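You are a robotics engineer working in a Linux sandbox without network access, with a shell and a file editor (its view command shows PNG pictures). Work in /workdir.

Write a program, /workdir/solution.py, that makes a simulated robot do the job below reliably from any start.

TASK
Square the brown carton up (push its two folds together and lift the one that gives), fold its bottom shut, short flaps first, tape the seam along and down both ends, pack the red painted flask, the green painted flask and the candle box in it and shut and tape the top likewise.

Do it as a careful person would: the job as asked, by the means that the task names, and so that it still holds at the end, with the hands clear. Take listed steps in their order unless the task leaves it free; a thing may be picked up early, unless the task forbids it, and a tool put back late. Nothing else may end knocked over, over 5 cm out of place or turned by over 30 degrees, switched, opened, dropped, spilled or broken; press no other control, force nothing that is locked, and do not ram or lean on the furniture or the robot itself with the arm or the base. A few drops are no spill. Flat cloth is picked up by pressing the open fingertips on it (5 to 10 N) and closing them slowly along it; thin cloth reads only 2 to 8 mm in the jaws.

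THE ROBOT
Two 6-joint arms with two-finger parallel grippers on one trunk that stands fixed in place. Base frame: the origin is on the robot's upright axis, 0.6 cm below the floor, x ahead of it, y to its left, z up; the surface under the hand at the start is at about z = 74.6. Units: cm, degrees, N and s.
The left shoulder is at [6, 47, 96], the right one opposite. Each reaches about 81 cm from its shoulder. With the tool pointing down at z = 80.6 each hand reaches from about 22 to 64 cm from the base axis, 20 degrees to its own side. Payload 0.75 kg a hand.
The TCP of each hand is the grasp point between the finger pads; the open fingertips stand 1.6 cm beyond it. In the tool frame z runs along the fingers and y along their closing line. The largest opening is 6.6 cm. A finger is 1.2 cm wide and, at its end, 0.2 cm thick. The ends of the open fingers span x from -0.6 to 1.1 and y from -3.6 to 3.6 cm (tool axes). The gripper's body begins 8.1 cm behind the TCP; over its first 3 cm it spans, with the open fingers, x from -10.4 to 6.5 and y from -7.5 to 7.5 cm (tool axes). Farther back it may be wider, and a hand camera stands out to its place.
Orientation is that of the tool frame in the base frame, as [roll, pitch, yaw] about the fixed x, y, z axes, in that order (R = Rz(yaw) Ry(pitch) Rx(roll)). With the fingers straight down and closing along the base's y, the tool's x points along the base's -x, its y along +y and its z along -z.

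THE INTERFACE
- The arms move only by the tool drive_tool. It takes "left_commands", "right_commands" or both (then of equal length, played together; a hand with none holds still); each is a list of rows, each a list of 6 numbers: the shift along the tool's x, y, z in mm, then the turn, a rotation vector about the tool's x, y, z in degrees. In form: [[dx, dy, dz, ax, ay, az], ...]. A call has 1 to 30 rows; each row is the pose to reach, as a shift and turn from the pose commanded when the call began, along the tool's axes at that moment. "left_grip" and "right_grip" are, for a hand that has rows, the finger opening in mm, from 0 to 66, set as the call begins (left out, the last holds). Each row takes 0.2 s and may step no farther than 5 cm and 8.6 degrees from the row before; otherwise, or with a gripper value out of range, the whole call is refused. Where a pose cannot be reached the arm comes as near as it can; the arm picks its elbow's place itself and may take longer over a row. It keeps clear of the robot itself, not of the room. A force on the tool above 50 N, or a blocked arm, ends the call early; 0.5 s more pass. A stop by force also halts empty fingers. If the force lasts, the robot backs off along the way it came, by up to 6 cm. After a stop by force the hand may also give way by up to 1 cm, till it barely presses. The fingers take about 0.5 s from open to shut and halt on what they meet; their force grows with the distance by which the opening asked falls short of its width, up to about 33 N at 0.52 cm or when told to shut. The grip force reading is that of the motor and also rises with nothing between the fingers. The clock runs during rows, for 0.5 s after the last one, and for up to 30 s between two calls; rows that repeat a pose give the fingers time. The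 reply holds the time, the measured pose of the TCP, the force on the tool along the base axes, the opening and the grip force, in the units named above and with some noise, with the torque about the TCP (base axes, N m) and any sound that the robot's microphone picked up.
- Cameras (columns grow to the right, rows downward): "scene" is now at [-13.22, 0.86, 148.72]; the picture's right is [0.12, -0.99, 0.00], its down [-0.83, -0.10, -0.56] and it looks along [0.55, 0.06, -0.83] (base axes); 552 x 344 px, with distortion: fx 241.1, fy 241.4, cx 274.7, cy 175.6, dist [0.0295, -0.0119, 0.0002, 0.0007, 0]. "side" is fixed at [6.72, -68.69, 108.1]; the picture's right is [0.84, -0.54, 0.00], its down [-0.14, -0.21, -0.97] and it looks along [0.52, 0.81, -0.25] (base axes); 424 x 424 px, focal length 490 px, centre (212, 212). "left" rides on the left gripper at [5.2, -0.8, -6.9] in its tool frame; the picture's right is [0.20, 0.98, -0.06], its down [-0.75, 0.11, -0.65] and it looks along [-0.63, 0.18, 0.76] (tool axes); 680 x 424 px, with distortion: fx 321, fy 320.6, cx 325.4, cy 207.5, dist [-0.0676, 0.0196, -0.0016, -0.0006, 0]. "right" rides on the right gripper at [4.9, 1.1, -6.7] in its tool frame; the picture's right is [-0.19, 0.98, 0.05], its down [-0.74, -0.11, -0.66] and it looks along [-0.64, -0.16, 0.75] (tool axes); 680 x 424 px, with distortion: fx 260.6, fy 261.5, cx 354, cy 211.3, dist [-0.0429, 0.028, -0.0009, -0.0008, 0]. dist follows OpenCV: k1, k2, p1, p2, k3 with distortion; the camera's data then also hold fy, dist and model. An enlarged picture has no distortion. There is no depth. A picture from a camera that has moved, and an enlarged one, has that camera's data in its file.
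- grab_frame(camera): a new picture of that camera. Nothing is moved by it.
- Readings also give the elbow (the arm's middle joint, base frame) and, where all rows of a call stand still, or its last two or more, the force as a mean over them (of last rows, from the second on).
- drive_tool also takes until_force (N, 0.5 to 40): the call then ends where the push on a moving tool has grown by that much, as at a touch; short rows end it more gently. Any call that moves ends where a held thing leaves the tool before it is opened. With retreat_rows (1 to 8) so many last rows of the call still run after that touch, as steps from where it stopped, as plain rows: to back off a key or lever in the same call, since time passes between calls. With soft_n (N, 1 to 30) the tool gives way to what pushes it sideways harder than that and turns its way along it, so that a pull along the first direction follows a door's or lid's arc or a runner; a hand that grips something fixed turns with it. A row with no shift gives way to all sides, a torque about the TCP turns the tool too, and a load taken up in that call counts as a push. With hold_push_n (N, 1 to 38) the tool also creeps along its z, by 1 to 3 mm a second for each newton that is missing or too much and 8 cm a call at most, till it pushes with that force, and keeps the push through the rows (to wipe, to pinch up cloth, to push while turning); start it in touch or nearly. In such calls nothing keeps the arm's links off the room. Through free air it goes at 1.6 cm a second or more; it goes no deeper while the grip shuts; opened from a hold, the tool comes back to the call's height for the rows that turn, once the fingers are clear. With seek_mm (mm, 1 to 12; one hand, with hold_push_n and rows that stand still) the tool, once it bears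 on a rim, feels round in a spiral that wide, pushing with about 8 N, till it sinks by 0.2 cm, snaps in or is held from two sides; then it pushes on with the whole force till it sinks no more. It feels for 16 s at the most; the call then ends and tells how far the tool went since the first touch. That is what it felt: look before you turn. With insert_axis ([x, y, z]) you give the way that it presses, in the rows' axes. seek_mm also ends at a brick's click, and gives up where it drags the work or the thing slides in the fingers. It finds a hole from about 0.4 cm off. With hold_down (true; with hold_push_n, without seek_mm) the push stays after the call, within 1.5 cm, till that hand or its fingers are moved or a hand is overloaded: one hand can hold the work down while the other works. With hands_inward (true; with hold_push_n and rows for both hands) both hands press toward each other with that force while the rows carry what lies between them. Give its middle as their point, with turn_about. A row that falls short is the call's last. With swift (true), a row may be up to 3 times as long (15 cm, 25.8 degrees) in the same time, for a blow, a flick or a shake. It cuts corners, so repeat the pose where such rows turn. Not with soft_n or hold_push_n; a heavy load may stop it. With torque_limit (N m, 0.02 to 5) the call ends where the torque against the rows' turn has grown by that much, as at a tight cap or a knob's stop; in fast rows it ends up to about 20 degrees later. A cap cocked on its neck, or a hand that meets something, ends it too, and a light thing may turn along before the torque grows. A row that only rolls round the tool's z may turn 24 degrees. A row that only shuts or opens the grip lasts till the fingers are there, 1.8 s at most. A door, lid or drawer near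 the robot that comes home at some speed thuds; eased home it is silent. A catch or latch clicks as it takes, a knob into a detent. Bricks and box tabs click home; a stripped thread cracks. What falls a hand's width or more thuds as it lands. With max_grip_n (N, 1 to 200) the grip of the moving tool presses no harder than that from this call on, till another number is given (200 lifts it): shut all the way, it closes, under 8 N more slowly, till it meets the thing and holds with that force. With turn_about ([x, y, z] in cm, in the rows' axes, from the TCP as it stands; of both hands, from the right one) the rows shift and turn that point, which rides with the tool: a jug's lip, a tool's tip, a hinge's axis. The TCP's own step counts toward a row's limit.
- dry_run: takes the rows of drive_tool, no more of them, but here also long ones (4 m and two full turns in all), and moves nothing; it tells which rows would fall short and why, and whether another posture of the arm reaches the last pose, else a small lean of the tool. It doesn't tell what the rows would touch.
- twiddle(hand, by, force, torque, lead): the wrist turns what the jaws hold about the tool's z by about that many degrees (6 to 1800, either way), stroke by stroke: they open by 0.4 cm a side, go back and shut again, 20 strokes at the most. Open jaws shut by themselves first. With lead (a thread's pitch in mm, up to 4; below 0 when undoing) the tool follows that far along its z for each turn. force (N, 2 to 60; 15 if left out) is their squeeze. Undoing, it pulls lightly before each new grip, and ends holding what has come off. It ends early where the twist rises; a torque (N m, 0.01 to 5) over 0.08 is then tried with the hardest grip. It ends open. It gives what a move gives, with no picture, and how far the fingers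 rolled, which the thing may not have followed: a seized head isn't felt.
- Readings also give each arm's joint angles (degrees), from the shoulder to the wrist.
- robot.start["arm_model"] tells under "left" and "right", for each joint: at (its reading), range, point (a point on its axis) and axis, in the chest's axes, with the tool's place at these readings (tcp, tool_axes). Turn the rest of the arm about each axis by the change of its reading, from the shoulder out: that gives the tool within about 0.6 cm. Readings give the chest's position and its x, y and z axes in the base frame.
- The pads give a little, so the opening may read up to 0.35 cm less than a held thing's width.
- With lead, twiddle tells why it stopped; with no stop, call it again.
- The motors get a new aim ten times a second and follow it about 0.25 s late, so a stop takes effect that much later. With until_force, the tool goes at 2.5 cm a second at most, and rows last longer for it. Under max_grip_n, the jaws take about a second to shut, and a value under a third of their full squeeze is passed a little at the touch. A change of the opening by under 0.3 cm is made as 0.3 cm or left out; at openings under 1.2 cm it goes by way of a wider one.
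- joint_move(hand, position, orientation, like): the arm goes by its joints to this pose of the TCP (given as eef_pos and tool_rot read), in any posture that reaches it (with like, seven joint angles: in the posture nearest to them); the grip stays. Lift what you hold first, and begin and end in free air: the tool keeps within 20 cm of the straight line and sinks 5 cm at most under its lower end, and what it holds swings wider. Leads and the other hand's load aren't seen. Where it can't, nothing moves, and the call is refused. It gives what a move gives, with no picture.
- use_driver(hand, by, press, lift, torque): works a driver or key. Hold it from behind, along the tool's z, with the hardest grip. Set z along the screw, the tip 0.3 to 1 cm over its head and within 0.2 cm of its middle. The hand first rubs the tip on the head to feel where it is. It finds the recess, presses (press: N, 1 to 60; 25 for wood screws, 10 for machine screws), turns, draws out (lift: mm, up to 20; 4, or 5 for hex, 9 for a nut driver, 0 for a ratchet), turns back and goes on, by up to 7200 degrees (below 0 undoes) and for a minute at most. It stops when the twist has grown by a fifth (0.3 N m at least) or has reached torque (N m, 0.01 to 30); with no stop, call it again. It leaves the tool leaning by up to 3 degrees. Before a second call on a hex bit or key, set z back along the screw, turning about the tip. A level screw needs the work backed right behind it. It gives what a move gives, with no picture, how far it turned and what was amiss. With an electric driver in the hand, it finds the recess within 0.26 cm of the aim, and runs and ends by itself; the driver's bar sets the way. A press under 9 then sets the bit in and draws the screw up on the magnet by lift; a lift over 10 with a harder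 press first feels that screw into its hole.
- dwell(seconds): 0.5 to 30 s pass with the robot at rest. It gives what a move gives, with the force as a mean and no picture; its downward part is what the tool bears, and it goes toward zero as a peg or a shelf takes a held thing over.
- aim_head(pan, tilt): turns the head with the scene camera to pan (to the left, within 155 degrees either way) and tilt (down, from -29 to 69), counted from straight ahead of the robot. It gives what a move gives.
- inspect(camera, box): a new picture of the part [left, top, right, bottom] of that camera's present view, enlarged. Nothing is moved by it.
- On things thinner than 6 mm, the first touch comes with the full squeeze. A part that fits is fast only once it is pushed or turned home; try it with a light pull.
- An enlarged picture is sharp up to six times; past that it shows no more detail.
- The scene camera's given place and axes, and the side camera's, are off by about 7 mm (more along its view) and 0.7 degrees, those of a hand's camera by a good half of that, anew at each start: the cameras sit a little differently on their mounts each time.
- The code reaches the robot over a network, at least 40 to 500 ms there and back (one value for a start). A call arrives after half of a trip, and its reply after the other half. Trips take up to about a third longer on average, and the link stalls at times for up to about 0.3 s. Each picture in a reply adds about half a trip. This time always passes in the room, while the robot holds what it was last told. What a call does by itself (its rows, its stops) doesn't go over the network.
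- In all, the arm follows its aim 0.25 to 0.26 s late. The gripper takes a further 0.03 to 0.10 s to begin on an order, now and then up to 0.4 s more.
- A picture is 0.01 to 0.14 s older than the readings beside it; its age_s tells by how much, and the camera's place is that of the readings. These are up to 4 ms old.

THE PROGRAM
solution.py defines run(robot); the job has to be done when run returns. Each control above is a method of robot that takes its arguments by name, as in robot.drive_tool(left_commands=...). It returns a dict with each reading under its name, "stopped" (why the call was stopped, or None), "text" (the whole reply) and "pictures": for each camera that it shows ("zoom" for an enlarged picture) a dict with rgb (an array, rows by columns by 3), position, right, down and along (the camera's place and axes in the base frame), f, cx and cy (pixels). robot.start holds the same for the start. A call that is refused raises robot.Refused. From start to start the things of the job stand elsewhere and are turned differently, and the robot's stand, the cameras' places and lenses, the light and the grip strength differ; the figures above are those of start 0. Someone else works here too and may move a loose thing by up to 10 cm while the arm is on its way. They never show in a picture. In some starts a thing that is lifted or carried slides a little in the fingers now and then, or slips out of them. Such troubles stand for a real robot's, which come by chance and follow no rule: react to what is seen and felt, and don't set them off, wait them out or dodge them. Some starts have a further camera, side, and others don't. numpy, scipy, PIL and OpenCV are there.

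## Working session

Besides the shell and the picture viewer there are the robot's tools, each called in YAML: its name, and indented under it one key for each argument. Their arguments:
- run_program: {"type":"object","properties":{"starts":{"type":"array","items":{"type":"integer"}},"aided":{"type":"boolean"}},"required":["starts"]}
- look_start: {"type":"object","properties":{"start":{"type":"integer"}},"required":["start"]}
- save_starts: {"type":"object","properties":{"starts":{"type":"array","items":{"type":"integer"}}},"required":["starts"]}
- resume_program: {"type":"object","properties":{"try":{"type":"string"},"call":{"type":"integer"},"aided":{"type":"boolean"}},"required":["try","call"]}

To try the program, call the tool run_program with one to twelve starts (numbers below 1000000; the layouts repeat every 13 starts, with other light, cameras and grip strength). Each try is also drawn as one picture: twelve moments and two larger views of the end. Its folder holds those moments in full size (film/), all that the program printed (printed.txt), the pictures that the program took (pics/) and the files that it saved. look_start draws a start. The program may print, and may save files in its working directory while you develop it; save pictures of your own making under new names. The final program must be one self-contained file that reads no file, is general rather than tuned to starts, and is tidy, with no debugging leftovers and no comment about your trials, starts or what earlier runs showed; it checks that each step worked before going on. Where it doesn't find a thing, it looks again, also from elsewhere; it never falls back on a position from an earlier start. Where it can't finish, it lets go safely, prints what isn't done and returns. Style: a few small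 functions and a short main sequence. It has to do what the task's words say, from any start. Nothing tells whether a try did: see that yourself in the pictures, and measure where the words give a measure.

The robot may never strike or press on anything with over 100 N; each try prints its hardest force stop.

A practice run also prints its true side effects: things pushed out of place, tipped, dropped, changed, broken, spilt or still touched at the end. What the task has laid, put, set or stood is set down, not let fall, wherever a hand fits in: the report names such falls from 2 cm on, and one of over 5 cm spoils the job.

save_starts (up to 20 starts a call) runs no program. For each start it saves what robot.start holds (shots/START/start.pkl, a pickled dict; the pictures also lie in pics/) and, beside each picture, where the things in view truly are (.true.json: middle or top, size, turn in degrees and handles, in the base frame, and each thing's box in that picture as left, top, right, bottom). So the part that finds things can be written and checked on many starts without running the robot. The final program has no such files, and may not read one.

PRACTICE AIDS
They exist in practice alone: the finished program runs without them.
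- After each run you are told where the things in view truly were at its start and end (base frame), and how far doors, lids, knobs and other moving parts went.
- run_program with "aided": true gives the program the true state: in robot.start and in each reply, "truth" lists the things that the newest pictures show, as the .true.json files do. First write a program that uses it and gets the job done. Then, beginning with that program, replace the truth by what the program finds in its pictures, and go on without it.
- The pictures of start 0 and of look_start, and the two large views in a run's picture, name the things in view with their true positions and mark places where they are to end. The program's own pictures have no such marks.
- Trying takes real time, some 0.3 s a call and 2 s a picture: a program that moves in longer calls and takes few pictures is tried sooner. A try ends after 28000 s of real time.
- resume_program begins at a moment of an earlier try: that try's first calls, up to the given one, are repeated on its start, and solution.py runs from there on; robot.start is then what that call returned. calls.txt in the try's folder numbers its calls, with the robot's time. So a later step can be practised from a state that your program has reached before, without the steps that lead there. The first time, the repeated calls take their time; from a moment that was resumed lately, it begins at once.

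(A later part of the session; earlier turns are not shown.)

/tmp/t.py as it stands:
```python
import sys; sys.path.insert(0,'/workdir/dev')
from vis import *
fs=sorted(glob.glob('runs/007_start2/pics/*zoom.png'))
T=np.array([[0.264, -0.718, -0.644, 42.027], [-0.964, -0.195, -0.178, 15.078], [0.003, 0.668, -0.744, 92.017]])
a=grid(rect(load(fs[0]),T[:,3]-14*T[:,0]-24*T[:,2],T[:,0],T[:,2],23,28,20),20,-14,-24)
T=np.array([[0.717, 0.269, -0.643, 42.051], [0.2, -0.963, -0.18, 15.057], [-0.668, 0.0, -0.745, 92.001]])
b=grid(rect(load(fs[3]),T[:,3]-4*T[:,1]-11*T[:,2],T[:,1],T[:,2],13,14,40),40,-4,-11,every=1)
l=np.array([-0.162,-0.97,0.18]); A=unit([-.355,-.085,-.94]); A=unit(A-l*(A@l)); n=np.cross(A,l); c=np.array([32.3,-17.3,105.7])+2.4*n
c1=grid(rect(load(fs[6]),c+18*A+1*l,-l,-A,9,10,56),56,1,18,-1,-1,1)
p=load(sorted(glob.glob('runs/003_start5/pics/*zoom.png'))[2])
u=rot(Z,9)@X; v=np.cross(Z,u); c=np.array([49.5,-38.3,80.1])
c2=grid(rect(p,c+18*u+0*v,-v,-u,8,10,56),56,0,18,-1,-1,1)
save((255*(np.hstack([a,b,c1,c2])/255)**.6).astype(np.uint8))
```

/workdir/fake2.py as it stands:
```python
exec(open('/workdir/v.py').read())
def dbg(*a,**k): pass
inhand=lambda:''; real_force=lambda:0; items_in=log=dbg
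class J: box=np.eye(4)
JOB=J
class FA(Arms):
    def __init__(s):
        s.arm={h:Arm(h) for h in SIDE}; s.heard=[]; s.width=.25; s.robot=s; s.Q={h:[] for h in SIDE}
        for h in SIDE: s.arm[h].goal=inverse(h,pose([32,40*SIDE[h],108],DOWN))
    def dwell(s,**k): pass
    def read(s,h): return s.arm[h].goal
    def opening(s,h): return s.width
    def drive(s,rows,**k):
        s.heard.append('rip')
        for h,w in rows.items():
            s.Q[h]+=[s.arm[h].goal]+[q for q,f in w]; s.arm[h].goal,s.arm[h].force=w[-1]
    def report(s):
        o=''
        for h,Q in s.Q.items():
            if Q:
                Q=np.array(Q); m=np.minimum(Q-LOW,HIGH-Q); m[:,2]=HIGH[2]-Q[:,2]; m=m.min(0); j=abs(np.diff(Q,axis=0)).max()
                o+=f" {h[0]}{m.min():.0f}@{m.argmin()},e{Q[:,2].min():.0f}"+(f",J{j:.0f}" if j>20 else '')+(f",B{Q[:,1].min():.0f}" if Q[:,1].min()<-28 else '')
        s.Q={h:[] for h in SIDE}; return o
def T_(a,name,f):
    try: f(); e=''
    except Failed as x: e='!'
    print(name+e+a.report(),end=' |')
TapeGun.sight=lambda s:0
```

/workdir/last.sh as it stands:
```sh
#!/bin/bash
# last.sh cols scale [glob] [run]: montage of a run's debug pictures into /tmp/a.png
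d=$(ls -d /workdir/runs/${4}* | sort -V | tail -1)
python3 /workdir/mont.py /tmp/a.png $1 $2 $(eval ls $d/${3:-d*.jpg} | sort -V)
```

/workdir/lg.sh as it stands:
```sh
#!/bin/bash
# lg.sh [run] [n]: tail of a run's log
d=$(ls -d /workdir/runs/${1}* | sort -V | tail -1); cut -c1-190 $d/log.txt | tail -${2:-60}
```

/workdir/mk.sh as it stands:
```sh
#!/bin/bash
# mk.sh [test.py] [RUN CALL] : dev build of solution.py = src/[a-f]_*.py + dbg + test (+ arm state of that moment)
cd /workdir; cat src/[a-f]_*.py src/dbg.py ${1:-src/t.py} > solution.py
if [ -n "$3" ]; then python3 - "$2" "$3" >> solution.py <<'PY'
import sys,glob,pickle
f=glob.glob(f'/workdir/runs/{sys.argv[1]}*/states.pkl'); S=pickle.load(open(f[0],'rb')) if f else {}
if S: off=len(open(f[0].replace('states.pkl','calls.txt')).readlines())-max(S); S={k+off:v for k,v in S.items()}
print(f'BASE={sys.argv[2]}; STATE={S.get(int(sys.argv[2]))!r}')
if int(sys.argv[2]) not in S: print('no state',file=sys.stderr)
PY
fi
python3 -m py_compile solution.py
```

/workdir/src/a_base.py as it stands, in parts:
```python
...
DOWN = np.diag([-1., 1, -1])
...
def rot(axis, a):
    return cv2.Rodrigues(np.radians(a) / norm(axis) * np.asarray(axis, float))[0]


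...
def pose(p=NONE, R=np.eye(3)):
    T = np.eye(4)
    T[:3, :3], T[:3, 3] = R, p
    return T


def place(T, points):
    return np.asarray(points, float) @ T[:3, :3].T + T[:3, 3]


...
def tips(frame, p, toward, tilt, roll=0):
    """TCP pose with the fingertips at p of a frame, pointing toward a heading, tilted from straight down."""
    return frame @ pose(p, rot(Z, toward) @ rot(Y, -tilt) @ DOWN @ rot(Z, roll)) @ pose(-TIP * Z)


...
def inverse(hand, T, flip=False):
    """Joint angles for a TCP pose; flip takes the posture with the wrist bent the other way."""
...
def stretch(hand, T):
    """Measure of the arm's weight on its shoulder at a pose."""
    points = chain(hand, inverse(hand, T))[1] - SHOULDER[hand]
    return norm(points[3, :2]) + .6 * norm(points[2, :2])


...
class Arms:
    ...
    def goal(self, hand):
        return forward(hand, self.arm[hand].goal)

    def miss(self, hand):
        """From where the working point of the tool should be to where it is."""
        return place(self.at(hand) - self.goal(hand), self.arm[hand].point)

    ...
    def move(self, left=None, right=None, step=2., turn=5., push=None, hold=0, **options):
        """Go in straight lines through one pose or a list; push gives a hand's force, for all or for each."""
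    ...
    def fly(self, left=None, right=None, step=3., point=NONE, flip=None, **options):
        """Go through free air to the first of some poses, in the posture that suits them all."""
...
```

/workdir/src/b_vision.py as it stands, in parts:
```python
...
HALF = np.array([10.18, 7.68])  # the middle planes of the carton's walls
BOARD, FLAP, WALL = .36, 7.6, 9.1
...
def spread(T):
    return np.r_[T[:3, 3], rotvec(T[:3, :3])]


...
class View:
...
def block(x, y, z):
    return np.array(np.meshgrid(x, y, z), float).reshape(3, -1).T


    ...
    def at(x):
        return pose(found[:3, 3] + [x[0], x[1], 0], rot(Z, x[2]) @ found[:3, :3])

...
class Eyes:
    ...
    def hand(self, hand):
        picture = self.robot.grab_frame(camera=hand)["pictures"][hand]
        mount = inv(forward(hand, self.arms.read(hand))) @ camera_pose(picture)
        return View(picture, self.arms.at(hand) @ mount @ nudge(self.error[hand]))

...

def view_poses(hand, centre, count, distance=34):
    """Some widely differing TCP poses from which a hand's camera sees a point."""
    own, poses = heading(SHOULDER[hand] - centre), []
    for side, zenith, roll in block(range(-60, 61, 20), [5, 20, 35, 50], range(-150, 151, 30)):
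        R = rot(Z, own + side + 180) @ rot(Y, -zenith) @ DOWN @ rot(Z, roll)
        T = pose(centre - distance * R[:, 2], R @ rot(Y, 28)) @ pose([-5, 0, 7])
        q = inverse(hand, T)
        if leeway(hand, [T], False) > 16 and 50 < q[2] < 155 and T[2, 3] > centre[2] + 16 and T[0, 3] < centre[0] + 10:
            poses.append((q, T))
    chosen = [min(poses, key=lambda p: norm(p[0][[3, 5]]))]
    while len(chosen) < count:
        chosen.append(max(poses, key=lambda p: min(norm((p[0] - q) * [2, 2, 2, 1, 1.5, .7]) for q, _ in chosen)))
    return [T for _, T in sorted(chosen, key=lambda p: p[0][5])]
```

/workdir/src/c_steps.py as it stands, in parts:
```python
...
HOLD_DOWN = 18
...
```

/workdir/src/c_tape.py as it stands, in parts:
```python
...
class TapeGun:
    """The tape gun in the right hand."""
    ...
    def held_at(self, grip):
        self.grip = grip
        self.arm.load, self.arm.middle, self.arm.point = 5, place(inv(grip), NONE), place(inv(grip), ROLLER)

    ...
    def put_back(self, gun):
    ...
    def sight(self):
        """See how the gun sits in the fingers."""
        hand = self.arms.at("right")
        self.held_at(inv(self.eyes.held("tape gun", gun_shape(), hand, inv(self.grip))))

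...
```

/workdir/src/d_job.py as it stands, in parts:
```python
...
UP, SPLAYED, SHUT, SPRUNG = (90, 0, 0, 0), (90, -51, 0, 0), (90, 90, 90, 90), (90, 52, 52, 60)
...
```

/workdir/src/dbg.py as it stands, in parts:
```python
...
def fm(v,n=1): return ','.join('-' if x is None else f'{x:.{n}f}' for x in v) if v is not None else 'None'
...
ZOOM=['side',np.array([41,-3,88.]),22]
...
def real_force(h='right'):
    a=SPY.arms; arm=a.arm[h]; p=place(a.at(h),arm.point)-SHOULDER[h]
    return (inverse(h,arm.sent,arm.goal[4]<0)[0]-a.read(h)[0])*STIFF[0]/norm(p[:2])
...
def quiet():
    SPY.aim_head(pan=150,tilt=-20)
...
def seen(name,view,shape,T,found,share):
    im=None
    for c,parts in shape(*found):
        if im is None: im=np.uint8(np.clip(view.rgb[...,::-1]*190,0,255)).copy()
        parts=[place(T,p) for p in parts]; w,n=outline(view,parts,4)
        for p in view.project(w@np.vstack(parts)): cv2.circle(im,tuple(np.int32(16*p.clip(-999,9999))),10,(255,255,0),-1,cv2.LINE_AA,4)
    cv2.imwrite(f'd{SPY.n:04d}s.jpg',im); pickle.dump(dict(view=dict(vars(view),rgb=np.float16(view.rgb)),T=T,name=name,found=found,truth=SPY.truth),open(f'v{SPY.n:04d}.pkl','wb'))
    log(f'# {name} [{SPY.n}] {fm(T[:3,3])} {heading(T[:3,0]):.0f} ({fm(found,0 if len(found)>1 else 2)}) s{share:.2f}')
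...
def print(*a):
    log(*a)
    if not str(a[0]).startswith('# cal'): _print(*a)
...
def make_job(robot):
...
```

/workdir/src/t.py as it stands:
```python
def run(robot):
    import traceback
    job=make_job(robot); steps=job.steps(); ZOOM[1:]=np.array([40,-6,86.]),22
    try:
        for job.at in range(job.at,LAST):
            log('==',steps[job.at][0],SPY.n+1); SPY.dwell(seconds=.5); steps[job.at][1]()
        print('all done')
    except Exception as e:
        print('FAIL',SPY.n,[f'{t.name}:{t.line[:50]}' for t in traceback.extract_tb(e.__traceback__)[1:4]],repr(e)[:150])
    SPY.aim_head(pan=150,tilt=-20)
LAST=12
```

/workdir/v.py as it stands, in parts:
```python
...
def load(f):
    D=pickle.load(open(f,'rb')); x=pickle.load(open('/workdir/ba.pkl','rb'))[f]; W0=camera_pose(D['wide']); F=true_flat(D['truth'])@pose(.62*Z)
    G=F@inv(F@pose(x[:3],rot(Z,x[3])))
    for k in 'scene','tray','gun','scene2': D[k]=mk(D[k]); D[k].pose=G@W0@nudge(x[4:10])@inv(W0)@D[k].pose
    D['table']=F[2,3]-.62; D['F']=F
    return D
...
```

View /workdir/runs/084_start8/film.png

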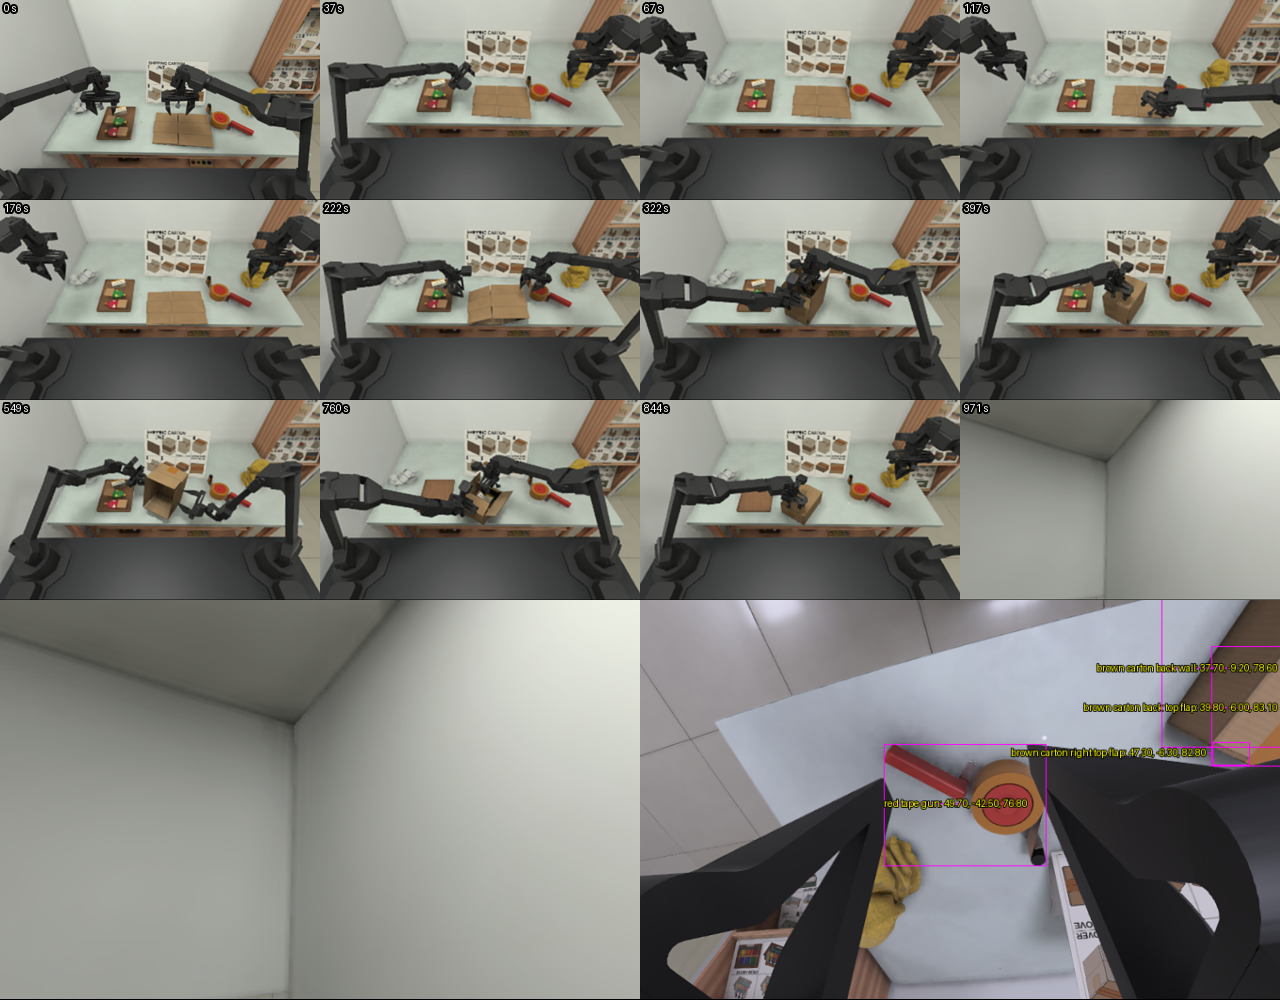

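```bash
cd /workdir && cat v.py mont.py; python3 - <<'E'
import pickle,cv2,numpy as np
ims=[]
for n in (237,458):
    d=pickle.load(open(f'runs/084_start8/v{n:04d}.pkl','rb')); im=np.uint8(np.clip(np.float32(d['view']['rgb'])[...,::-1]*200,0,255)); print(im.shape); ims.append(cv2.resize(im,None,fx=1.3,fy=1.3))
cv2.imwrite('/tmp/a.png',np.hstack(ims))
E
```

```text
import sys,glob,pickle,time,json
exec(''.join(open(f).read() for f in sorted(glob.glob('/workdir/src/[a-f]_*.py'))))
np.set_printoptions(precision=2,suppress=True,linewidth=200)
def fm(v,n=1): return ','.join(f'{x:.{n}f}' for x in v)
def mk(d):
    v=View.__new__(View); vars(v).update(d); return v
def draw(view,parts=None,col=(0,255,0),im=None,k=1):
    if im is None: im=cv2.resize(np.uint8(np.clip(view.rgb[...,::-1]*190,0,255)),None,fx=k,fy=k)
    if parts is not None:
        w,n=outline(view,parts,4)
        for p in view.project(w@np.vstack(parts)): cv2.circle(im,tuple(np.int32(16*((p.clip(-999,9999)+.5)*k-.5))),12,col,-1,cv2.LINE_AA,4)
    return im
def grey(a): return cv2.cvtColor(np.uint8(np.clip(np.nan_to_num(a,nan=.3)*200,0,255)),cv2.COLOR_GRAY2BGR)
def sheet(ims,cols,k=1.,f='/tmp/a.png'):
    H=max(i.shape[0] for i in ims);W=max(i.shape[1] for i in ims); S=np.zeros((H*-(-len(ims)//cols),W*cols,3),np.uint8)
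    for n,i in enumerate(ims): S[n//cols*H:n//cols*H+i.shape[0],n%cols*W:n%cols*W+i.shape[1]]=i
    cv2.imwrite(f,cv2.resize(S,None,fx=k,fy=k,interpolation=cv2.INTER_AREA))
CAL=sorted(glob.glob('/workdir/runs/06[89]*/cal.pkl'))
def true_flat(t):
    n=[k for k in('brown carton','left wall','back wall') if k in t][0]
    a=[v for k,v in t.items() if k in('brown carton','inside top')][0]['yaw']
    f=[np.array(t[k]['centre']) for k in('left bottom flap','back bottom flap','left top flap','back top flap')]; a=heading(f[1]+f[3]-f[0]-f[2])
    return pose(t['brown carton']['centre']+rot(Z,a)@[7.5,0,-.18],rot(Z,a))
def load(f):
    D=pickle.load(open(f,'rb')); x=pickle.load(open('/workdir/ba.pkl','rb'))[f]; W0=camera_pose(D['wide']); F=true_flat(D['truth'])@pose(.62*Z)
    G=F@inv(F@pose(x[:3],rot(Z,x[3])))
    for k in 'scene','tray','gun','scene2': D[k]=mk(D[k]); D[k].pose=G@W0@nudge(x[4:10])@inv(W0)@D[k].pose
    D['table']=F[2,3]-.62; D['F']=F
    return D
def tp(t): return pose(t['centre'],rot(Z,t['yaw']))
def shot_truth(n):
    t={}
    for f in glob.glob(f'/workdir/shots/{n}/pics/*.true.json'):
        d=json.load(open(f)); d=d if isinstance(d,list) else [v for v in d.values() if isinstance(v,list)][0]
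        for v in d: t[v['name'].replace('brown carton ','')]=v
    for f in glob.glob('/workdir/runs/*/cal.pkl'):
        if int(f.split('start')[1].split('/')[0])==n: t={**pickle.load(open(f,'rb'))['truth'],**t}
    return t
import sys,os
from PIL import Image
out,cols,sc=sys.argv[1],int(sys.argv[2]),float(sys.argv[3])
Image.new('RGB',(8,8)).save(out)
ims=[Image.open(f).convert('RGB') for f in sys.argv[4:] if os.path.exists(f)]
ims=[i.resize((int(i.width*sc),int(i.height*sc)),Image.LANCZOS) for i in ims]
w=max(i.width for i in ims); h=max(i.height for i in ims); cols=min(cols,len(ims))
M=Image.new('RGB',(w*cols,h*-(-len(ims)//cols)))
for k,i in enumerate(ims): M.paste(i,(k%cols*w,k//cols*h))
M.thumbnail((1500,1000),Image.LANCZOS); M.save(out)
(347, 552, 3)
(347, 552, 3)
```

View /tmp/a.png

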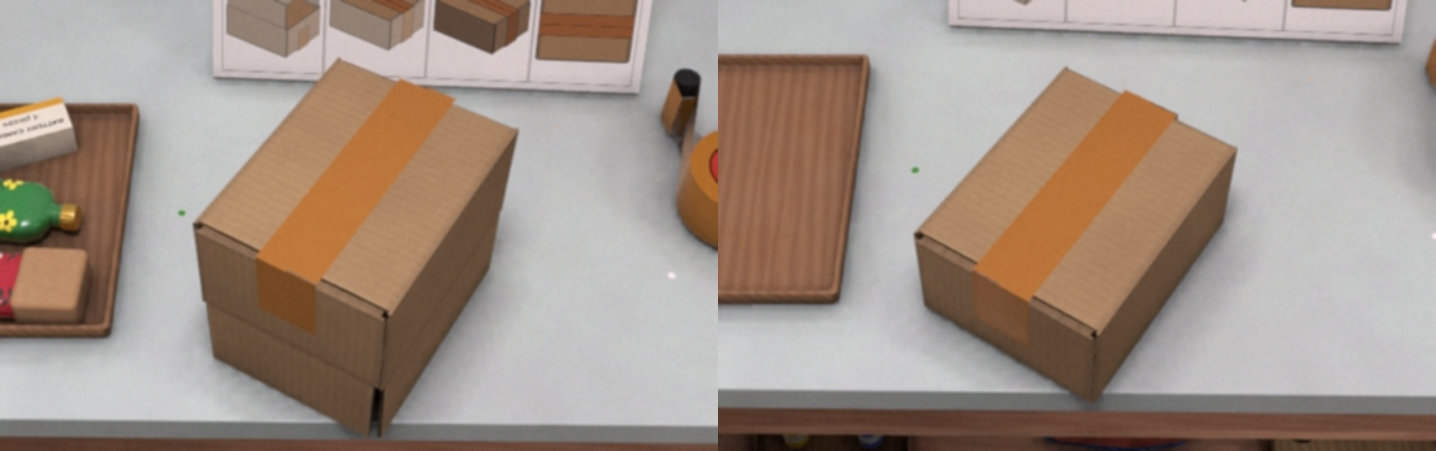

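```bash
cd /workdir && ls runs/084_start8/ | tr '\n' ' ' | cut -c1-1500; python3 - <<'E'
import pickle,cv2,numpy as np
ims=[]
for n in (258,358,458):
    d=pickle.load(open(f'runs/084_start8/v{n:04d}.pkl','rb')); im=np.uint8(np.clip(np.float32(d['view']['rgb'])[...,::-1]*330,0,255))[170:330,140:330]; ims.append(cv2.resize(im,None,fx=2.5,fy=2.5,interpolation=cv2.INTER_CUBIC))
cv2.imwrite('/tmp/a.png',np.hstack(ims))
E
```

```text
calls.txt d0009s.jpg d0058s.jpg d0061s.jpg d0067.jpg d0072s.jpg d0078.jpg d0083s.jpg d0089.jpg d0091.jpg d0093.jpg d0095.jpg d0097.jpg d0099.jpg d0101.jpg d0105s.jpg d0110.jpg d0120s.jpg d0123s.jpg d0131.jpg d0137s.jpg d0141.jpg d0145.jpg d0147.jpg d0153.jpg d0162.jpg d0168.jpg d0172.jpg d0175.jpg d0180s.jpg d0182s.jpg d0191s.jpg d0216.jpg d0227.jpg d0237s.jpg d0240s.jpg d0247.jpg d0251.jpg d0258s.jpg d0266.jpg d0273s.jpg d0275s.jpg d0279.jpg d0284.jpg d0288.jpg d0290.jpg d0292.jpg d0296.jpg d0301s.jpg d0303s.jpg d0307.jpg d0312.jpg d0317.jpg d0319.jpg d0321.jpg d0325.jpg d0330s.jpg d0332s.jpg d0336.jpg d0341.jpg d0345.jpg d0347.jpg d0349.jpg d0353.jpg d0358s.jpg d0362.jpg d0366.jpg d0368.jpg d0374.jpg d0383.jpg d0390.jpg d0394.jpg d0397.jpg d0402s.jpg d0404s.jpg d0412s.jpg d0437.jpg d0448.jpg d0458s.jpg film film.png log.txt pics printed.txt solution.py states.pkl v0009.pkl v0058.pkl v0061.pkl v0072.pkl v0083.pkl v0105.pkl v0120.pkl v0123.pkl v0137.pkl v0180.pkl v0182.pkl v0191.pkl v0237.pkl v0240.pkl v0258.pkl v0273.pkl v0275.pkl v0301.pkl v0303.pkl v0330.pkl v0332.pkl v0358.pkl v0402.pkl v0404.pkl v0412.pkl v0458.pkl 
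```

View /tmp/a.png

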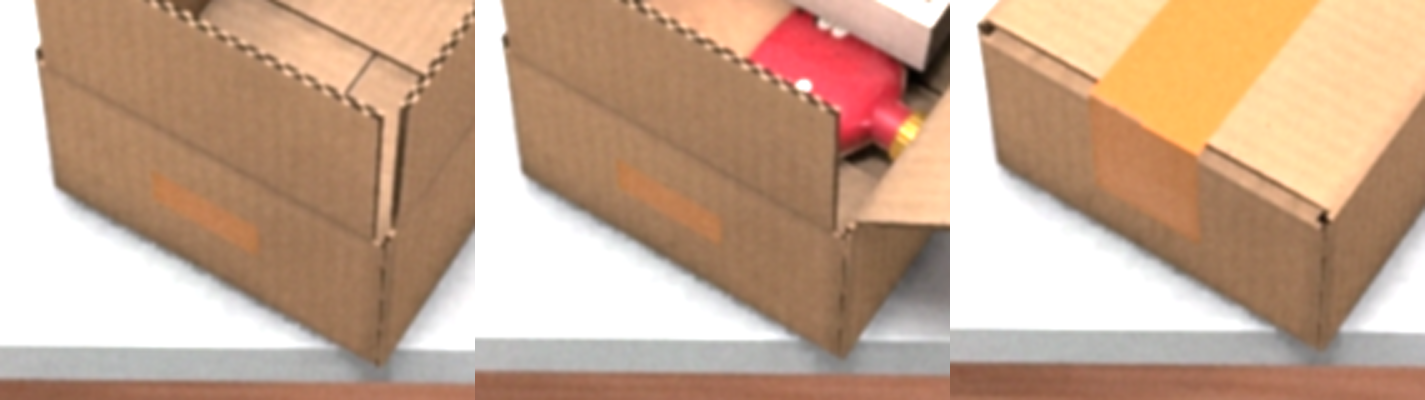

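```bash
cd /workdir && python3 - <<'E'
s=open('src/b_vision.py').read()
s=s.replace("def view_poses(hand, centre, count, distance=34):","def view_poses(hand, centre, count, sides=range(-60, 61, 20), zeniths=(5, 20, 35, 50), distance=34):")
s=s.replace("block(range(-60, 61, 20), [5, 20, 35, 50], range(-150, 151, 30))","block(sides, zeniths, range(-150, 151, 30))")
open('src/b_vision.py','w').write(s)
E
cat > /tmp/k.py <<'E'
exec(open('/workdir/fake2.py').read())
for x in 36,41,43:
  for z in 83,91:
    box=pose([x,-4,z],rot(Z,147)); c=place(box,[-10.4,0,-2])
    for sd in 60,70,80:
        try: T=view_poses('right',c,1,[sd],[50],28)[0]; print(x,z,sd,fm(T[:3,3]),fm(inverse('right',T),0))
        except Exception as e: print(x,z,sd,'none')
E
python3 /tmp/k.py; sed -n '188,200p' runs/084_start8/calls.txt | cut -c1-150
```

```text
36 83 60 none
36 83 70 none
36 83 80 none
36 91 60 none
36 91 70 none
36 91 80 none
41 83 60 none
41 83 70 none
41 83 80 none
41 91 60 none
41 91 70 none
41 91 80 none
43 83 60 none
43 83 70 none
43 83 80 none
43 91 60 none
43 91 70 none
43 91 80 none
188 410.9 s drive_tool
189 417.5 s drive_tool
190 419.0 s drive_tool
191 419.1 s inspect
192 422.7 s drive_tool
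193 424.2 s drive_tool
194 425.4 s drive_tool
195 426.2 s drive_tool
196 428.7 s drive_tool
197 430.4 s drive_tool
198 433.4 s drive_tool
199 434.7 s drive_tool
200 436.1 s drive_tool
```

```bash
cd /workdir && python3 - <<'E'
s=open('src/b_vision.py').read()
s=s.replace("def view_poses(hand, centre, count, sides=range(-60, 61, 20), zeniths=(5, 20, 35, 50), distance=34):","def view_poses(hand, centre, count, distance=34):")
s=s.replace("block(sides, zeniths, range(-150, 151, 30))","block(range(-60, 61, 20), [5, 20, 35, 50], range(-150, 151, 30))")
open('src/b_vision.py','w').write(s)
E
cat > /tmp/k.py <<'E'
exec(open('/workdir/fake2.py').read())
for x in 36,41,43:
  for z in 83,91.5:
    box=pose([x,-4,z],rot(Z,147))
    for p in [-22,16,5],[-23,14,6]:
        T=tips(box,p,-52,20); print(x,z,fm(T[:3,3]),fm(inverse('right',T),0),'%.0f'%stretch('right',T),end=' | ')
    print()
E
python3 /tmp/k.py
cat > src/t2.py <<'E'
def run(robot):
    job=make_job(robot); arms,g,box=job.arms,job.gun,job.box; R=box[:3,:3]; ZOOM[0]=None
    g.sight()
    end=HALF[0]+BOARD/2+1.2; back=-24
    arms.move(right=g.at(box,-end-2,-3.9,back),step=.8)
    arms.move(right=g.at(box,-end,-3.9,back),step=.6)
    def rep(t): dbg(f'{t} miss {fm(R.T@arms.miss("right"),2)} F {real_force():.1f} dq {fm(inverse("right",g.arm.sent)-arms.read("right"))}',False)
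    rep('touch')
    for F in 2,3,4.4:
        push={'right':F*R[:,0],'left':-.6*F*R[:,0]-HOLD_DOWN*Z}
        arms.move(arms.goal('left'),g.at(box,-end,-3.9,back),push=push,step=.5); rep(f'F{F}')
    for z in np.arange(-3.4,.2,.5):
        arms.move(arms.goal('left'),g.at(box,-end,z,back),push=push,step=.5); rep(f'z{z:.1f}')
    arms.move(arms.goal('left'),g.at(box,-end-1.5,z,back),push={'left':-HOLD_DOWN*Z},step=.5); rep('off')
    arms.move(right=g.at(box,-end-3,5,-8)); rep('off')
    g.put_back(job.gun_home)
    arms.fly(right=tips(box,[-22,16,5],-52,20),right_grip=66)
    v=job.eyes.hand('right'); seen('far',v,partial(box_shape,0),box,SHUT,0)
    quiet()
E
./mk.sh src/t2.py 084_start8 191
```

```text
36 83 45.8,-29.9,89.5 14,19,100,23,60,-92 51 | 36 83 47.7,-28.8,90.5 15,21,93,22,64,-90 54 | 
36 91.5 45.8,-29.9,98.0 14,13,91,21,74,-86 49 | 36 91.5 47.7,-28.8,99.0 15,17,84,20,77,-84 52 | 
41 83 50.8,-29.9,89.5 13,27,86,22,66,-91 58 | 41 83 52.7,-28.8,90.5 14,30,79,21,70,-89 61 | 
41 91.5 50.8,-29.9,98.0 13,22,77,20,79,-86 57 | 41 91.5 52.7,-28.8,99.0 14,27,68,20,83,-84 60 | 
43 83 52.8,-29.9,89.5 12,31,80,21,68,-91 61 | 43 83 54.7,-28.8,90.5 13,34,72,21,72,-88 64 | 
43 91.5 52.8,-29.9,98.0 12,26,70,20,81,-85 60 | 43 91.5 54.7,-28.8,99.0 13,31,60,20,86,-83 63 | 
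```

resume_program:
  try: "084_start8"
  call: 191
  aided: true

```text
start 8: the program crashed; ended at 441 s after 19 calls; force stops 1, the hardest at 50 N; side effects: carton back bottom is still touched; carton front bottom is still touched; tape gun is still touched; picture: runs/085_start8/film.png
truly, at the start (base frame, cm): brown carton middle [47.0, -7.4, 74.0], turned -95.0 degrees; red painted flask middle [42.3, 24.7, 76.0], turned 86.0 degrees; brown carton inside top [43.0, -7.0, 81.7], turned -95.0 degrees; green painted flask middle [50.5, 26.2, 76.0], turned -99.0 degrees; candle box middle [59.6, 25.7, 75.9], turned 111.0 degrees; brown carton left bottom flap middle [39.2, -4.2, 74.7], turned to 0.0 degrees (shut 90.0, open 0.0); brown carton front bottom flap middle [38.6, -6.7, 74.0], turned to 0.0 degrees (shut 90.0, open 0.0); brown carton back bottom flap middle [37.4, -21.6, 74.9], turned to 0.0 degrees (shut 90.0, open 0.0); brown carton left wall middle [47.2, -4.9, 74.7], turned to 2.0 degrees (shut 90.0, open 0.0); order tray middle [51.3, 25.8, 74.7], turned -90.0 degrees; brown carton back wall middle [45.7, -22.3, 74.9], turned to 178.0 degrees (shut 90.0, open 0.0); brown carton left top flap middle [55.2, -5.6, 74.7], turned to 0.0 degrees (shut 90.0, open 0.0); brown carton front top flap middle [55.3, -8.1, 74.0], turned to 0.0 degrees (shut 90.0, open 0.0); brown carton back top flap middle [54.1, -23.0, 74.9], turned to 0.0 degrees (shut 90.0, open 0.0); red tape gun middle [49.1, -42.2, 76.8], turned 50.0 degrees
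truly, at the end (base frame, cm): brown carton middle [45.0, 2.1, 86.0], turned 148.0 degrees; red painted flask middle [42.3, 24.7, 76.0], turned 86.0 degrees; brown carton inside top [41.0, -4.4, 90.0], turned 148.0 degrees; green painted flask middle [50.5, 26.2, 76.0], turned -99.0 degrees; candle box middle [59.6, 25.7, 75.9], turned 111.0 degrees; brown carton right bottom flap middle [35.7, -1.1, 90.2], turned to 90.0 degrees (shut 90.0, open 0.0); red tape gun middle [61.4, -15.9, 100.6], turned 161.0 degrees; brown carton right wall middle [32.4, 0.9, 86.0], turned to 90.6 degrees (shut 90.0, open 0.0); brown carton front bottom flap middle [43.0, -1.2, 90.6], turned to 90.3 degrees (shut 90.0, open 0.0); brown carton back bottom flap middle [39.1, -7.8, 90.6], turned to 90.3 degrees (shut 90.0, open 0.0); brown carton back wall middle [37.1, -11.1, 86.0], turned to 89.4 degrees (shut 90.0, open 0.0); brown carton left bottom flap middle [46.5, -7.9, 90.2], turned to 90.0 degrees (shut 90.0, open 0.0); brown carton right top flap middle [32.4, 0.9, 78.0], turned to -0.0 degrees (shut 90.0, open 0.0); brown carton front top flap middle [45.0, 2.1, 77.6], turned to 0.2 degrees (shut 90.0, open 0.0); brown carton left wall middle [49.7, -9.9, 86.0], turned to 90.6 degrees (shut 90.0, open 0.0); brown carton back top flap middle [37.1, -11.1, 77.6], turned to -0.1 degrees (shut 90.0, open 0.0)
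truly, parts that move: brown carton left bottom flap turns from 90 (shut) to 0 (open) degrees: 0 at the start, 0 to 95.8 on the way, 90 at the end; brown carton front bottom flap turns from 90 (shut) to 0 (open) degrees: 0 at the start, -0.9 to 90.3 on the way, 90.3 at the end; brown carton back bottom flap turns from 90 (shut) to 0 (open) degrees: 0 at the start, -2.1 to 90.3 on the way, 90.3 at the end; brown carton left wall turns from 90 (shut) to 0 (open) degrees: 2 at the start, 2 to 135 on the way, 90.6 at the end; brown carton back wall turns from 90 (shut) to 0 (open) degrees: 178 at the start, 45 to 178 on the way, 89.4 at the end; brown carton left top flap turns from 90 (shut) to 0 (open) degrees: 0 at the start, 0 to 0 on the way, 0 at the end; brown carton front top flap turns from 90 (shut) to 0 (open) degrees: 0 at the start, -2.9 to 0.7 on the way, 0.2 at the end; brown carton back top flap turns from 90 (shut) to 0 (open) degrees: 0 at the start, -0.2 to 2.9 on the way, -0.1 at the end
  STOPPED 210 stopped in row 4 (right hand): the force on the tool passed its limit at 50 N (the readings are from after the stop); the commande
Traceback (most recent call last):
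  File "solution.py", line 1328, in run
    arms.move(right=g.at(box,-end-3,5,-8)); rep('off')
    ~~~~~~~~~^^^^^^^^^^^^^^^^^^^^^^^^^^^^^
  File "solution.py", line 244, in move
    self.drive({h: way + way[-1:] * hold for h, way in rows.items()}, **options)
    ~~~~~~~~~~^^^^^^^^^^^^^^^^^^^^^^^^^^^^^^^^^^^^^^^^^^^^^^^^^^^^^^^^^^^^^^^^^^
  File "solution.py", line 1221, in drive
    return _drive(self,rows,**k)
  File "solution.py", line 224, in drive
    raise Failed(f"the arm was stopped: {self.now['stopped']}")
<run_path>.Failed: the arm was stopped: stopped in row 4 (right hand): the force on the tool passed its limit at 50 N (the readings are from after the stop); the commanded pose is now the measured one
```

```bash
cd /workdir && ./lg.sh 085 30 | sed 's/\[[0-9]*\].*slip/slip/'; python3 - <<'E'
exec(open('/workdir/fake2.py').read())
S=pickle.load(open('runs/085_start8/states.pkl','rb'))
for n in sorted(S)[-4:]:
    a,k=pickle.loads(S[n]); print(n,fm(a['right']['goal'],0),fm(inverse('right',a['right']['sent']),0))
print(fm(spread(k['grip'])))
E
```

```text
# tape gun-0.7,0.0,-0.2,0.2,6.0,-0.1 [195] 58.7,-15.2,108.2 106 () s0.67
touch miss -0.05,-0.25,-0.37 F -0.0 dq -0.0,-3.2,-0.3,0.9,-0.1,0.1 slip 0.0,0.7,-0.4 -1 g2.17 
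F2 miss 0.21,-0.26,-0.24 F 1.7 dq 0.7,-3.1,-0.3,1.1,0.2,1.6 slip 0.1,0.7,-0.5 -1 g2.17 
F3 miss 0.23,-0.23,-0.22 F 2.6 dq 1.2,-2.9,-0.6,1.1,0.5,2.7 slip 0.1,0.8,-0.4 -1 g2.17 
F4.4 miss 0.35,-0.26,-0.18 F 3.9 dq 1.8,-2.9,-0.6,1.2,0.8,3.8 slip 0.0,0.7,-0.4 -0 g2.19 
z-3.4 miss 0.69,-0.03,0.08 F 3.7 dq 1.7,-2.9,-1.1,1.1,0.4,3.5 slip 0.0,0.9,-0.4 1 g2.19  rip
z-2.9 miss 0.64,-0.12,-0.06 F 3.5 dq 1.6,-3.0,-1.0,1.2,0.6,3.6 slip 0.1,0.8,-0.4 0 g2.19 
z-2.4 miss 0.61,-0.08,-0.10 F 3.5 dq 1.6,-2.9,-1.2,1.3,0.7,3.6 [203] 
z-1.9 miss 0.63,-0.02,-0.12 F 3.5 dq 1.6,-2.9,-1.2,1.4,0.6,3.6 slip 0.1,0.8,-0.5 0 g2.19 
z-1.4 miss 0.65,-0.08,-0.10 F 3.5 dq 1.6,-3.0,-1.2,1.3,0.6,3.5 slip 0.1,0.8,-0.4 1 g2.19 
z-0.9 miss 0.66,-0.11,-0.08 F 3.5 dq 1.6,-2.8,-1.5,1.1,0.7,3.9 slip 0.1,0.8,-0.4 0 g2.19 
z-0.4 miss 0.65,-0.10,-0.08 F 3.5 dq 1.6,-2.8,-1.6,1.1,0.8,3.9 slip 0.2,0.9,-0.4 0 g2.19 
z0.1 miss 0.68,-0.13,0.14 F 3.5 dq 1.6,-2.8,-1.2,1.1,0.5,3.7 slip 0.1,0.8,-0.4 0 g2.19 
off miss -0.11,-0.28,0.45 F -0.6 dq -0.3,-0.8,-1.1,0.9,0.3,-0.1 slip 0.1,0.8,-0.3 0 g2.19  rip
  STOPPED 210 stopped in row 4 (right hand): the force on the tool passed its limit at 50 N (the readings are from after the stop); the commande
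207 18,35,56,53,62,138 20,33,55,53,61,143
208 18,35,55,53,63,138 20,33,54,53,61,143
209 17,38,50,52,65,139 17,37,49,51,63,141
210 22,29,50,38,62,142 22,26,49,37,58,142
-4.4,-1.9,-1.1,0.1,144.0,0.2
```

```bash
cd /workdir && cat > /tmp/k.py <<'E'
exec(open('/workdir/fake2.py').read())
a=FA(); g=TapeGun(a,None); g.held_at(pose([-4.4,-1.87,-1.1],rot(Y,-36)@DOWN))
for z0 in 90.8,83.4:
    box=pose([40.6,-4.3,z0],rot(Z,148)); print(z0)
    for s,z in (-14,4),(-13.5,-3.9),(-11.5,-3.9),(-11.5,-.5),(-12,2.9),(-8.3,2.9),(-8.3,1.4),(0,1.4),(8.5,1.4):
        print((s,z),*[f"{l}:{fm(inverse('right',g.at(box,s,z,l))[[2,4,5]],0)}/{stretch('right',g.at(box,s,z,l)):.0f}" for l in (-40,-24,-15,-5,5,15)])
E
python3 /tmp/k.py
```

```text
90.8
(-14, 4) -40:13,83,160/75 -24:36,72,147/68 -15:48,65,142/63 -5:58,56,139/58 5:67,47,139/54 15:75,38,143/50
(-13.5, -3.9) -40:37,73,143/75 -24:57,61,133/67 -15:65,53,129/63 -5:74,44,127/58 5:81,34,128/54 15:88,24,135/50
(-11.5, -3.9) -40:47,70,140/72 -24:62,58,131/65 -15:70,51,129/61 -5:77,41,128/56 5:84,32,130/52 15:90,23,141/49
(-11.5, -0.5) -40:41,73,145/72 -24:57,62,137/65 -15:64,55,134/61 -5:72,46,134/56 5:79,37,136/52 15:85,29,145/49
(-12, 2.9) -40:29,77,153/73 -24:48,67,143/66 -15:56,60,140/61 -5:64,52,139/57 5:72,43,140/52 15:79,35,146/49
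(-8.3, 2.9) -40:49,71,147/69 -24:59,61,142/62 -15:65,55,140/58 -5:71,48,141/54 5:76,40,145/50 15:82,33,155/47
(-8.3, 1.4) -40:51,69,144/69 -24:62,59,139/62 -15:68,53,138/58 -5:74,45,139/54 5:79,37,144/50 15:84,31,154/47
(0, 1.4) -40:73,59,138/61 -24:78,49,140/55 -15:80,43,143/51 -5:83,37,150/48 5:86,32,161/46 15:88,30,177/45
(8.5, 1.4) -40:87,49,136/54 -24:88,39,145/49 -15:88,35,154/47 -5:88,32,168/46 5:87,32,-176/45 15:86,35,-162/46
83.4
(-14, 4) -40:32,75,146/75 -24:54,62,134/68 -15:63,54,130/63 -5:72,45,127/58 5:80,35,128/54 15:87,25,135/51
(-13.5, -3.9) -40:45,68,133/75 -24:65,55,121/68 -15:74,46,116/64 -5:82,36,112/59 5:90,25,110/55 15:96,13,114/52
(-11.5, -3.9) -40:53,66,129/73 -24:70,52,119/66 -15:78,44,115/62 -5:86,34,112/57 5:92,23,111/54 15:98,11,121/51
(-11.5, -0.5) -40:51,67,134/73 -24:67,55,125/65 -15:75,47,121/61 -5:82,37,120/57 5:89,26,121/53 15:95,16,133/50
(-12, 2.9) -40:45,70,139/73 -24:62,58,131/66 -15:70,51,128/61 -5:77,41,126/57 5:84,32,128/53 15:90,22,138/50
(-8.3, 2.9) -40:59,65,134/69 -24:71,54,129/62 -15:77,46,127/58 -5:83,37,128/54 5:88,28,134/50 15:93,20,151/48
(-8.3, 1.4) -40:60,64,132/69 -24:73,52,126/62 -15:79,45,125/58 -5:85,35,125/54 5:90,26,131/51 15:95,17,149/48
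(0, 1.4) -40:80,55,125/62 -24:87,42,125/56 -15:91,35,127/52 -5:94,26,135/49 5:96,19,154/47 15:98,18,-173/46
(8.5, 1.4) -40:94,46,120/55 -24:97,32,126/50 -15:98,25,136/48 -5:98,19,158/47 5:98,19,-170/46 15:97,24,-146/47
```

```bash
cd /workdir && cat > src/t2.py <<'E'
def run(robot):
    job=make_job(robot); arms,g,box=job.arms,job.gun,job.box; R=box[:3,:3]; ZOOM[0]=None
    g.sight()
    end=HALF[0]+BOARD/2+1.2; back=-8
    arms.move(right=g.at(box,-end-2,-3.6,back),step=.8)
    arms.move(right=g.at(box,-end,-3.6,back),step=.6)
    def rep(t): dbg(f'{t} miss {fm(R.T@arms.miss("right"),2)} F {real_force():.1f}',False)
    rep('touch')
    for F in 3,4,4.5,5,5.5:
        push={'right':F*R[:,0],'left':-.6*F*R[:,0]-HOLD_DOWN*Z}
        arms.move(arms.goal('left'),g.at(box,-end,-3.6,back),push=push,step=.5); rep(f'F{F}')
    for z in np.arange(-3.2,-.2,.4):
        arms.move(arms.goal('left'),g.at(box,-end,z,back),push=push,step=.5); rep(f'z{z:.1f}')
    for F in 6,7,8:
        push={'right':F*R[:,0],'left':-.6*F*R[:,0]-HOLD_DOWN*Z}
        arms.move(arms.goal('left'),g.at(box,-end,z,back),push=push,step=.5); rep(f'F{F}')
    arms.move(arms.goal('left'),g.at(box,-end-1.5,z,back),push={'left':-HOLD_DOWN*Z},step=.5); rep('off')
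    arms.move(right=g.at(box,-end-2,4,0)); rep('off')
    g.put_back(job.gun_home)
    arms.fly(right=tips(box,[-22,16,5],-52,20),right_grip=66)
    v=job.eyes.hand('right'); seen('far',v,partial(box_shape,0),box,SHUT,0)
    quiet()
E
./mk.sh src/t2.py 084_start8 191
```

```text
(no output)
```

resume_program:
  try: "084_start8"
  call: 191
  aided: true

```text
start 8: the program ran to its end; ended at 467 s after 34 calls; force stops 0; side effects: carton back bottom is still touched; carton front bottom is still touched; picture: runs/086_start8/film.png
truly, at the start (base frame, cm): brown carton middle [47.0, -7.4, 74.0], turned -95.0 degrees; red painted flask middle [42.3, 24.7, 76.0], turned 86.0 degrees; brown carton inside top [43.0, -7.0, 81.7], turned -95.0 degrees; green painted flask middle [50.5, 26.2, 76.0], turned -99.0 degrees; candle box middle [59.6, 25.7, 75.9], turned 111.0 degrees; brown carton left bottom flap middle [39.2, -4.2, 74.7], turned to 0.0 degrees (shut 90.0, open 0.0); brown carton front bottom flap middle [38.6, -6.7, 74.0], turned to 0.0 degrees (shut 90.0, open 0.0); brown carton back bottom flap middle [37.4, -21.6, 74.9], turned to 0.0 degrees (shut 90.0, open 0.0); brown carton left wall middle [47.2, -4.9, 74.7], turned to 2.0 degrees (shut 90.0, open 0.0); order tray middle [51.3, 25.8, 74.7], turned -90.0 degrees; brown carton back wall middle [45.7, -22.3, 74.9], turned to 178.0 degrees (shut 90.0, open 0.0); brown carton left top flap middle [55.2, -5.6, 74.7], turned to 0.0 degrees (shut 90.0, open 0.0); brown carton front top flap middle [55.3, -8.1, 74.0], turned to 0.0 degrees (shut 90.0, open 0.0); brown carton back top flap middle [54.1, -23.0, 74.9], turned to 0.0 degrees (shut 90.0, open 0.0); red tape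 gun middle [49.1, -42.2, 76.8], turned 50.0 degrees
truly, at the end (base frame, cm): brown carton middle [45.0, 2.1, 86.0], turned 148.0 degrees; red painted flask middle [42.3, 24.7, 76.0], turned 86.0 degrees; brown carton inside top [41.0, -4.5, 90.0], turned 148.0 degrees; green painted flask middle [50.5, 26.2, 76.0], turned -99.0 degrees; candle box middle [59.6, 25.7, 75.9], turned 111.0 degrees; brown carton right bottom flap middle [35.6, -1.1, 90.2], turned to 90.0 degrees (shut 90.0, open 0.0); brown carton right wall middle [32.4, 0.8, 86.0], turned to 90.7 degrees (shut 90.0, open 0.0); brown carton front bottom flap middle [43.0, -1.2, 90.5], turned to 90.3 degrees (shut 90.0, open 0.0); brown carton back bottom flap middle [39.1, -7.9, 90.5], turned to 90.3 degrees (shut 90.0, open 0.0); brown carton back wall middle [37.1, -11.1, 86.0], turned to 89.3 degrees (shut 90.0, open 0.0); brown carton left bottom flap middle [46.4, -7.9, 90.2], turned to 90.0 degrees (shut 90.0, open 0.0); brown carton right top flap middle [32.4, 0.8, 78.0], turned to -0.0 degrees (shut 90.0, open 0.0); brown carton front top flap middle [45.0, 2.1, 77.6], turned to -0.2 degrees (shut 90.0, open 0.0); brown carton left wall middle [49.7, -9.9, 86.0], turned to 90.6 degrees (shut 90.0, open 0.0); brown carton back top flap middle [37.1, -11.1, 77.6], turned to 0.2 degrees (shut 90.0, open 0.0); brown carton left top flap middle [49.7, -9.9, 78.0], turned to 0.0 degrees (shut 90.0, open 0.0)
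truly, parts that move: brown carton left bottom flap turns from 90 (shut) to 0 (open) degrees: 0 at the start, 0 to 90 on the way, 90 at the end; brown carton front bottom flap turns from 90 (shut) to 0 (open) degrees: 0 at the start, 0 to 90.3 on the way, 90.3 at the end; brown carton back bottom flap turns from 90 (shut) to 0 (open) degrees: 0 at the start, 0 to 90.3 on the way, 90.3 at the end; brown carton left wall turns from 90 (shut) to 0 (open) degrees: 2 at the start, 2 to 90.6 on the way, 90.6 at the end; brown carton back wall turns from 90 (shut) to 0 (open) degrees: 178 at the start, 89.3 to 178 on the way, 89.3 at the end; brown carton left top flap turns from 90 (shut) to 0 (open) degrees: 0 at the start, 0 to 0 on the way, 0 at the end; brown carton front top flap turns from 90 (shut) to 0 (open) degrees: 0 at the start, -0.2 to 0.2 on the way, -0.2 at the end; brown carton back top flap turns from 90 (shut) to 0 (open) degrees: 0 at the start, -0.2 to 0.3 on the way, 0.2 at the end
```

```bash
cd /workdir && ./lg.sh 086 30 | sed 's/\[[0-9]*\].*slip/slip/'; ./last.sh 1 1 'd02[2-9]*s.jpg'
```

```text
# tape gun-0.7,0.0,-0.2,0.2,6.0,-0.1 [195] 58.7,-15.2,108.2 106 () s0.67
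touch miss -0.25,-0.13,-0.16 F 0.1 slip 0.3,0.8,-0.4 -1 g2.17 
F3 miss 0.19,-0.16,-0.19 F 2.5 slip 0.3,0.6,-0.4 -2 g2.17 
F4 miss 0.35,-0.13,-0.21 F 3.4 slip 0.3,0.7,-0.5 -1 g2.17 
F4.5 miss 0.52,-0.08,-0.19 F 3.9 slip 0.2,0.8,-0.4 0 g2.19 
F5 miss 0.68,-0.12,-0.09 F 4.4 slip 0.3,0.8,-0.4 1 g2.19 
F5.5 miss 0.84,-0.12,-0.09 F 4.6 slip 0.3,0.8,-0.4 1 g2.21  rip
z-3.2 miss 0.96,0.01,-0.26 F 4.4 slip 0.2,0.8,-0.4 1 g2.21 
z-2.8 miss 1.01,-0.07,-0.17 F 4.4 slip 0.2,0.9,-0.5 1 g2.21  rip
z-2.4 miss 1.03,-0.14,-0.03 F 4.4 slip 0.2,0.9,-0.4 2 g2.21 
z-2.0 miss 1.07,-0.22,-0.01 F 4.2 slip 0.2,0.9,-0.4 1 g2.21 
z-1.6 miss 1.06,-0.20,0.07 F 4.2 slip 0.2,0.9,-0.5 2 g2.21 
z-1.2 miss 1.06,-0.19,0.02 F 4.2 slip 0.3,0.9,-0.5 2 g2.21  rip
z-0.8 miss 1.09,-0.16,-0.03 F 4.2 slip 0.2,0.9,-0.5 2 g2.21 
z-0.4 miss 1.08,-0.10,-0.01 F 4.2 [210] r-0.9,0.6,-0.0 
F6 miss 1.10,-0.11,0.11 F 4.7 slip 0.2,0.9,-0.4 1 g2.21 
F7 miss 1.51,-0.24,0.21 F 5.2 slip 0.1,1.1,-0.4 3 g2.23 
F8 miss 1.98,-0.37,0.42 F 5.7 slip 0.2,1.2,-0.4 4 g2.28 
off miss -0.23,-0.25,0.38 F 0.2 slip 0.5,0.9,-0.6 1 g2.21 
off miss -0.07,-0.29,0.11 F 0.2 slip 0.5,0.9,-0.7 1 g2.21 
# far [224] 40.6,-4.3,90.8 148 (90,90,90,90) s0.00
```

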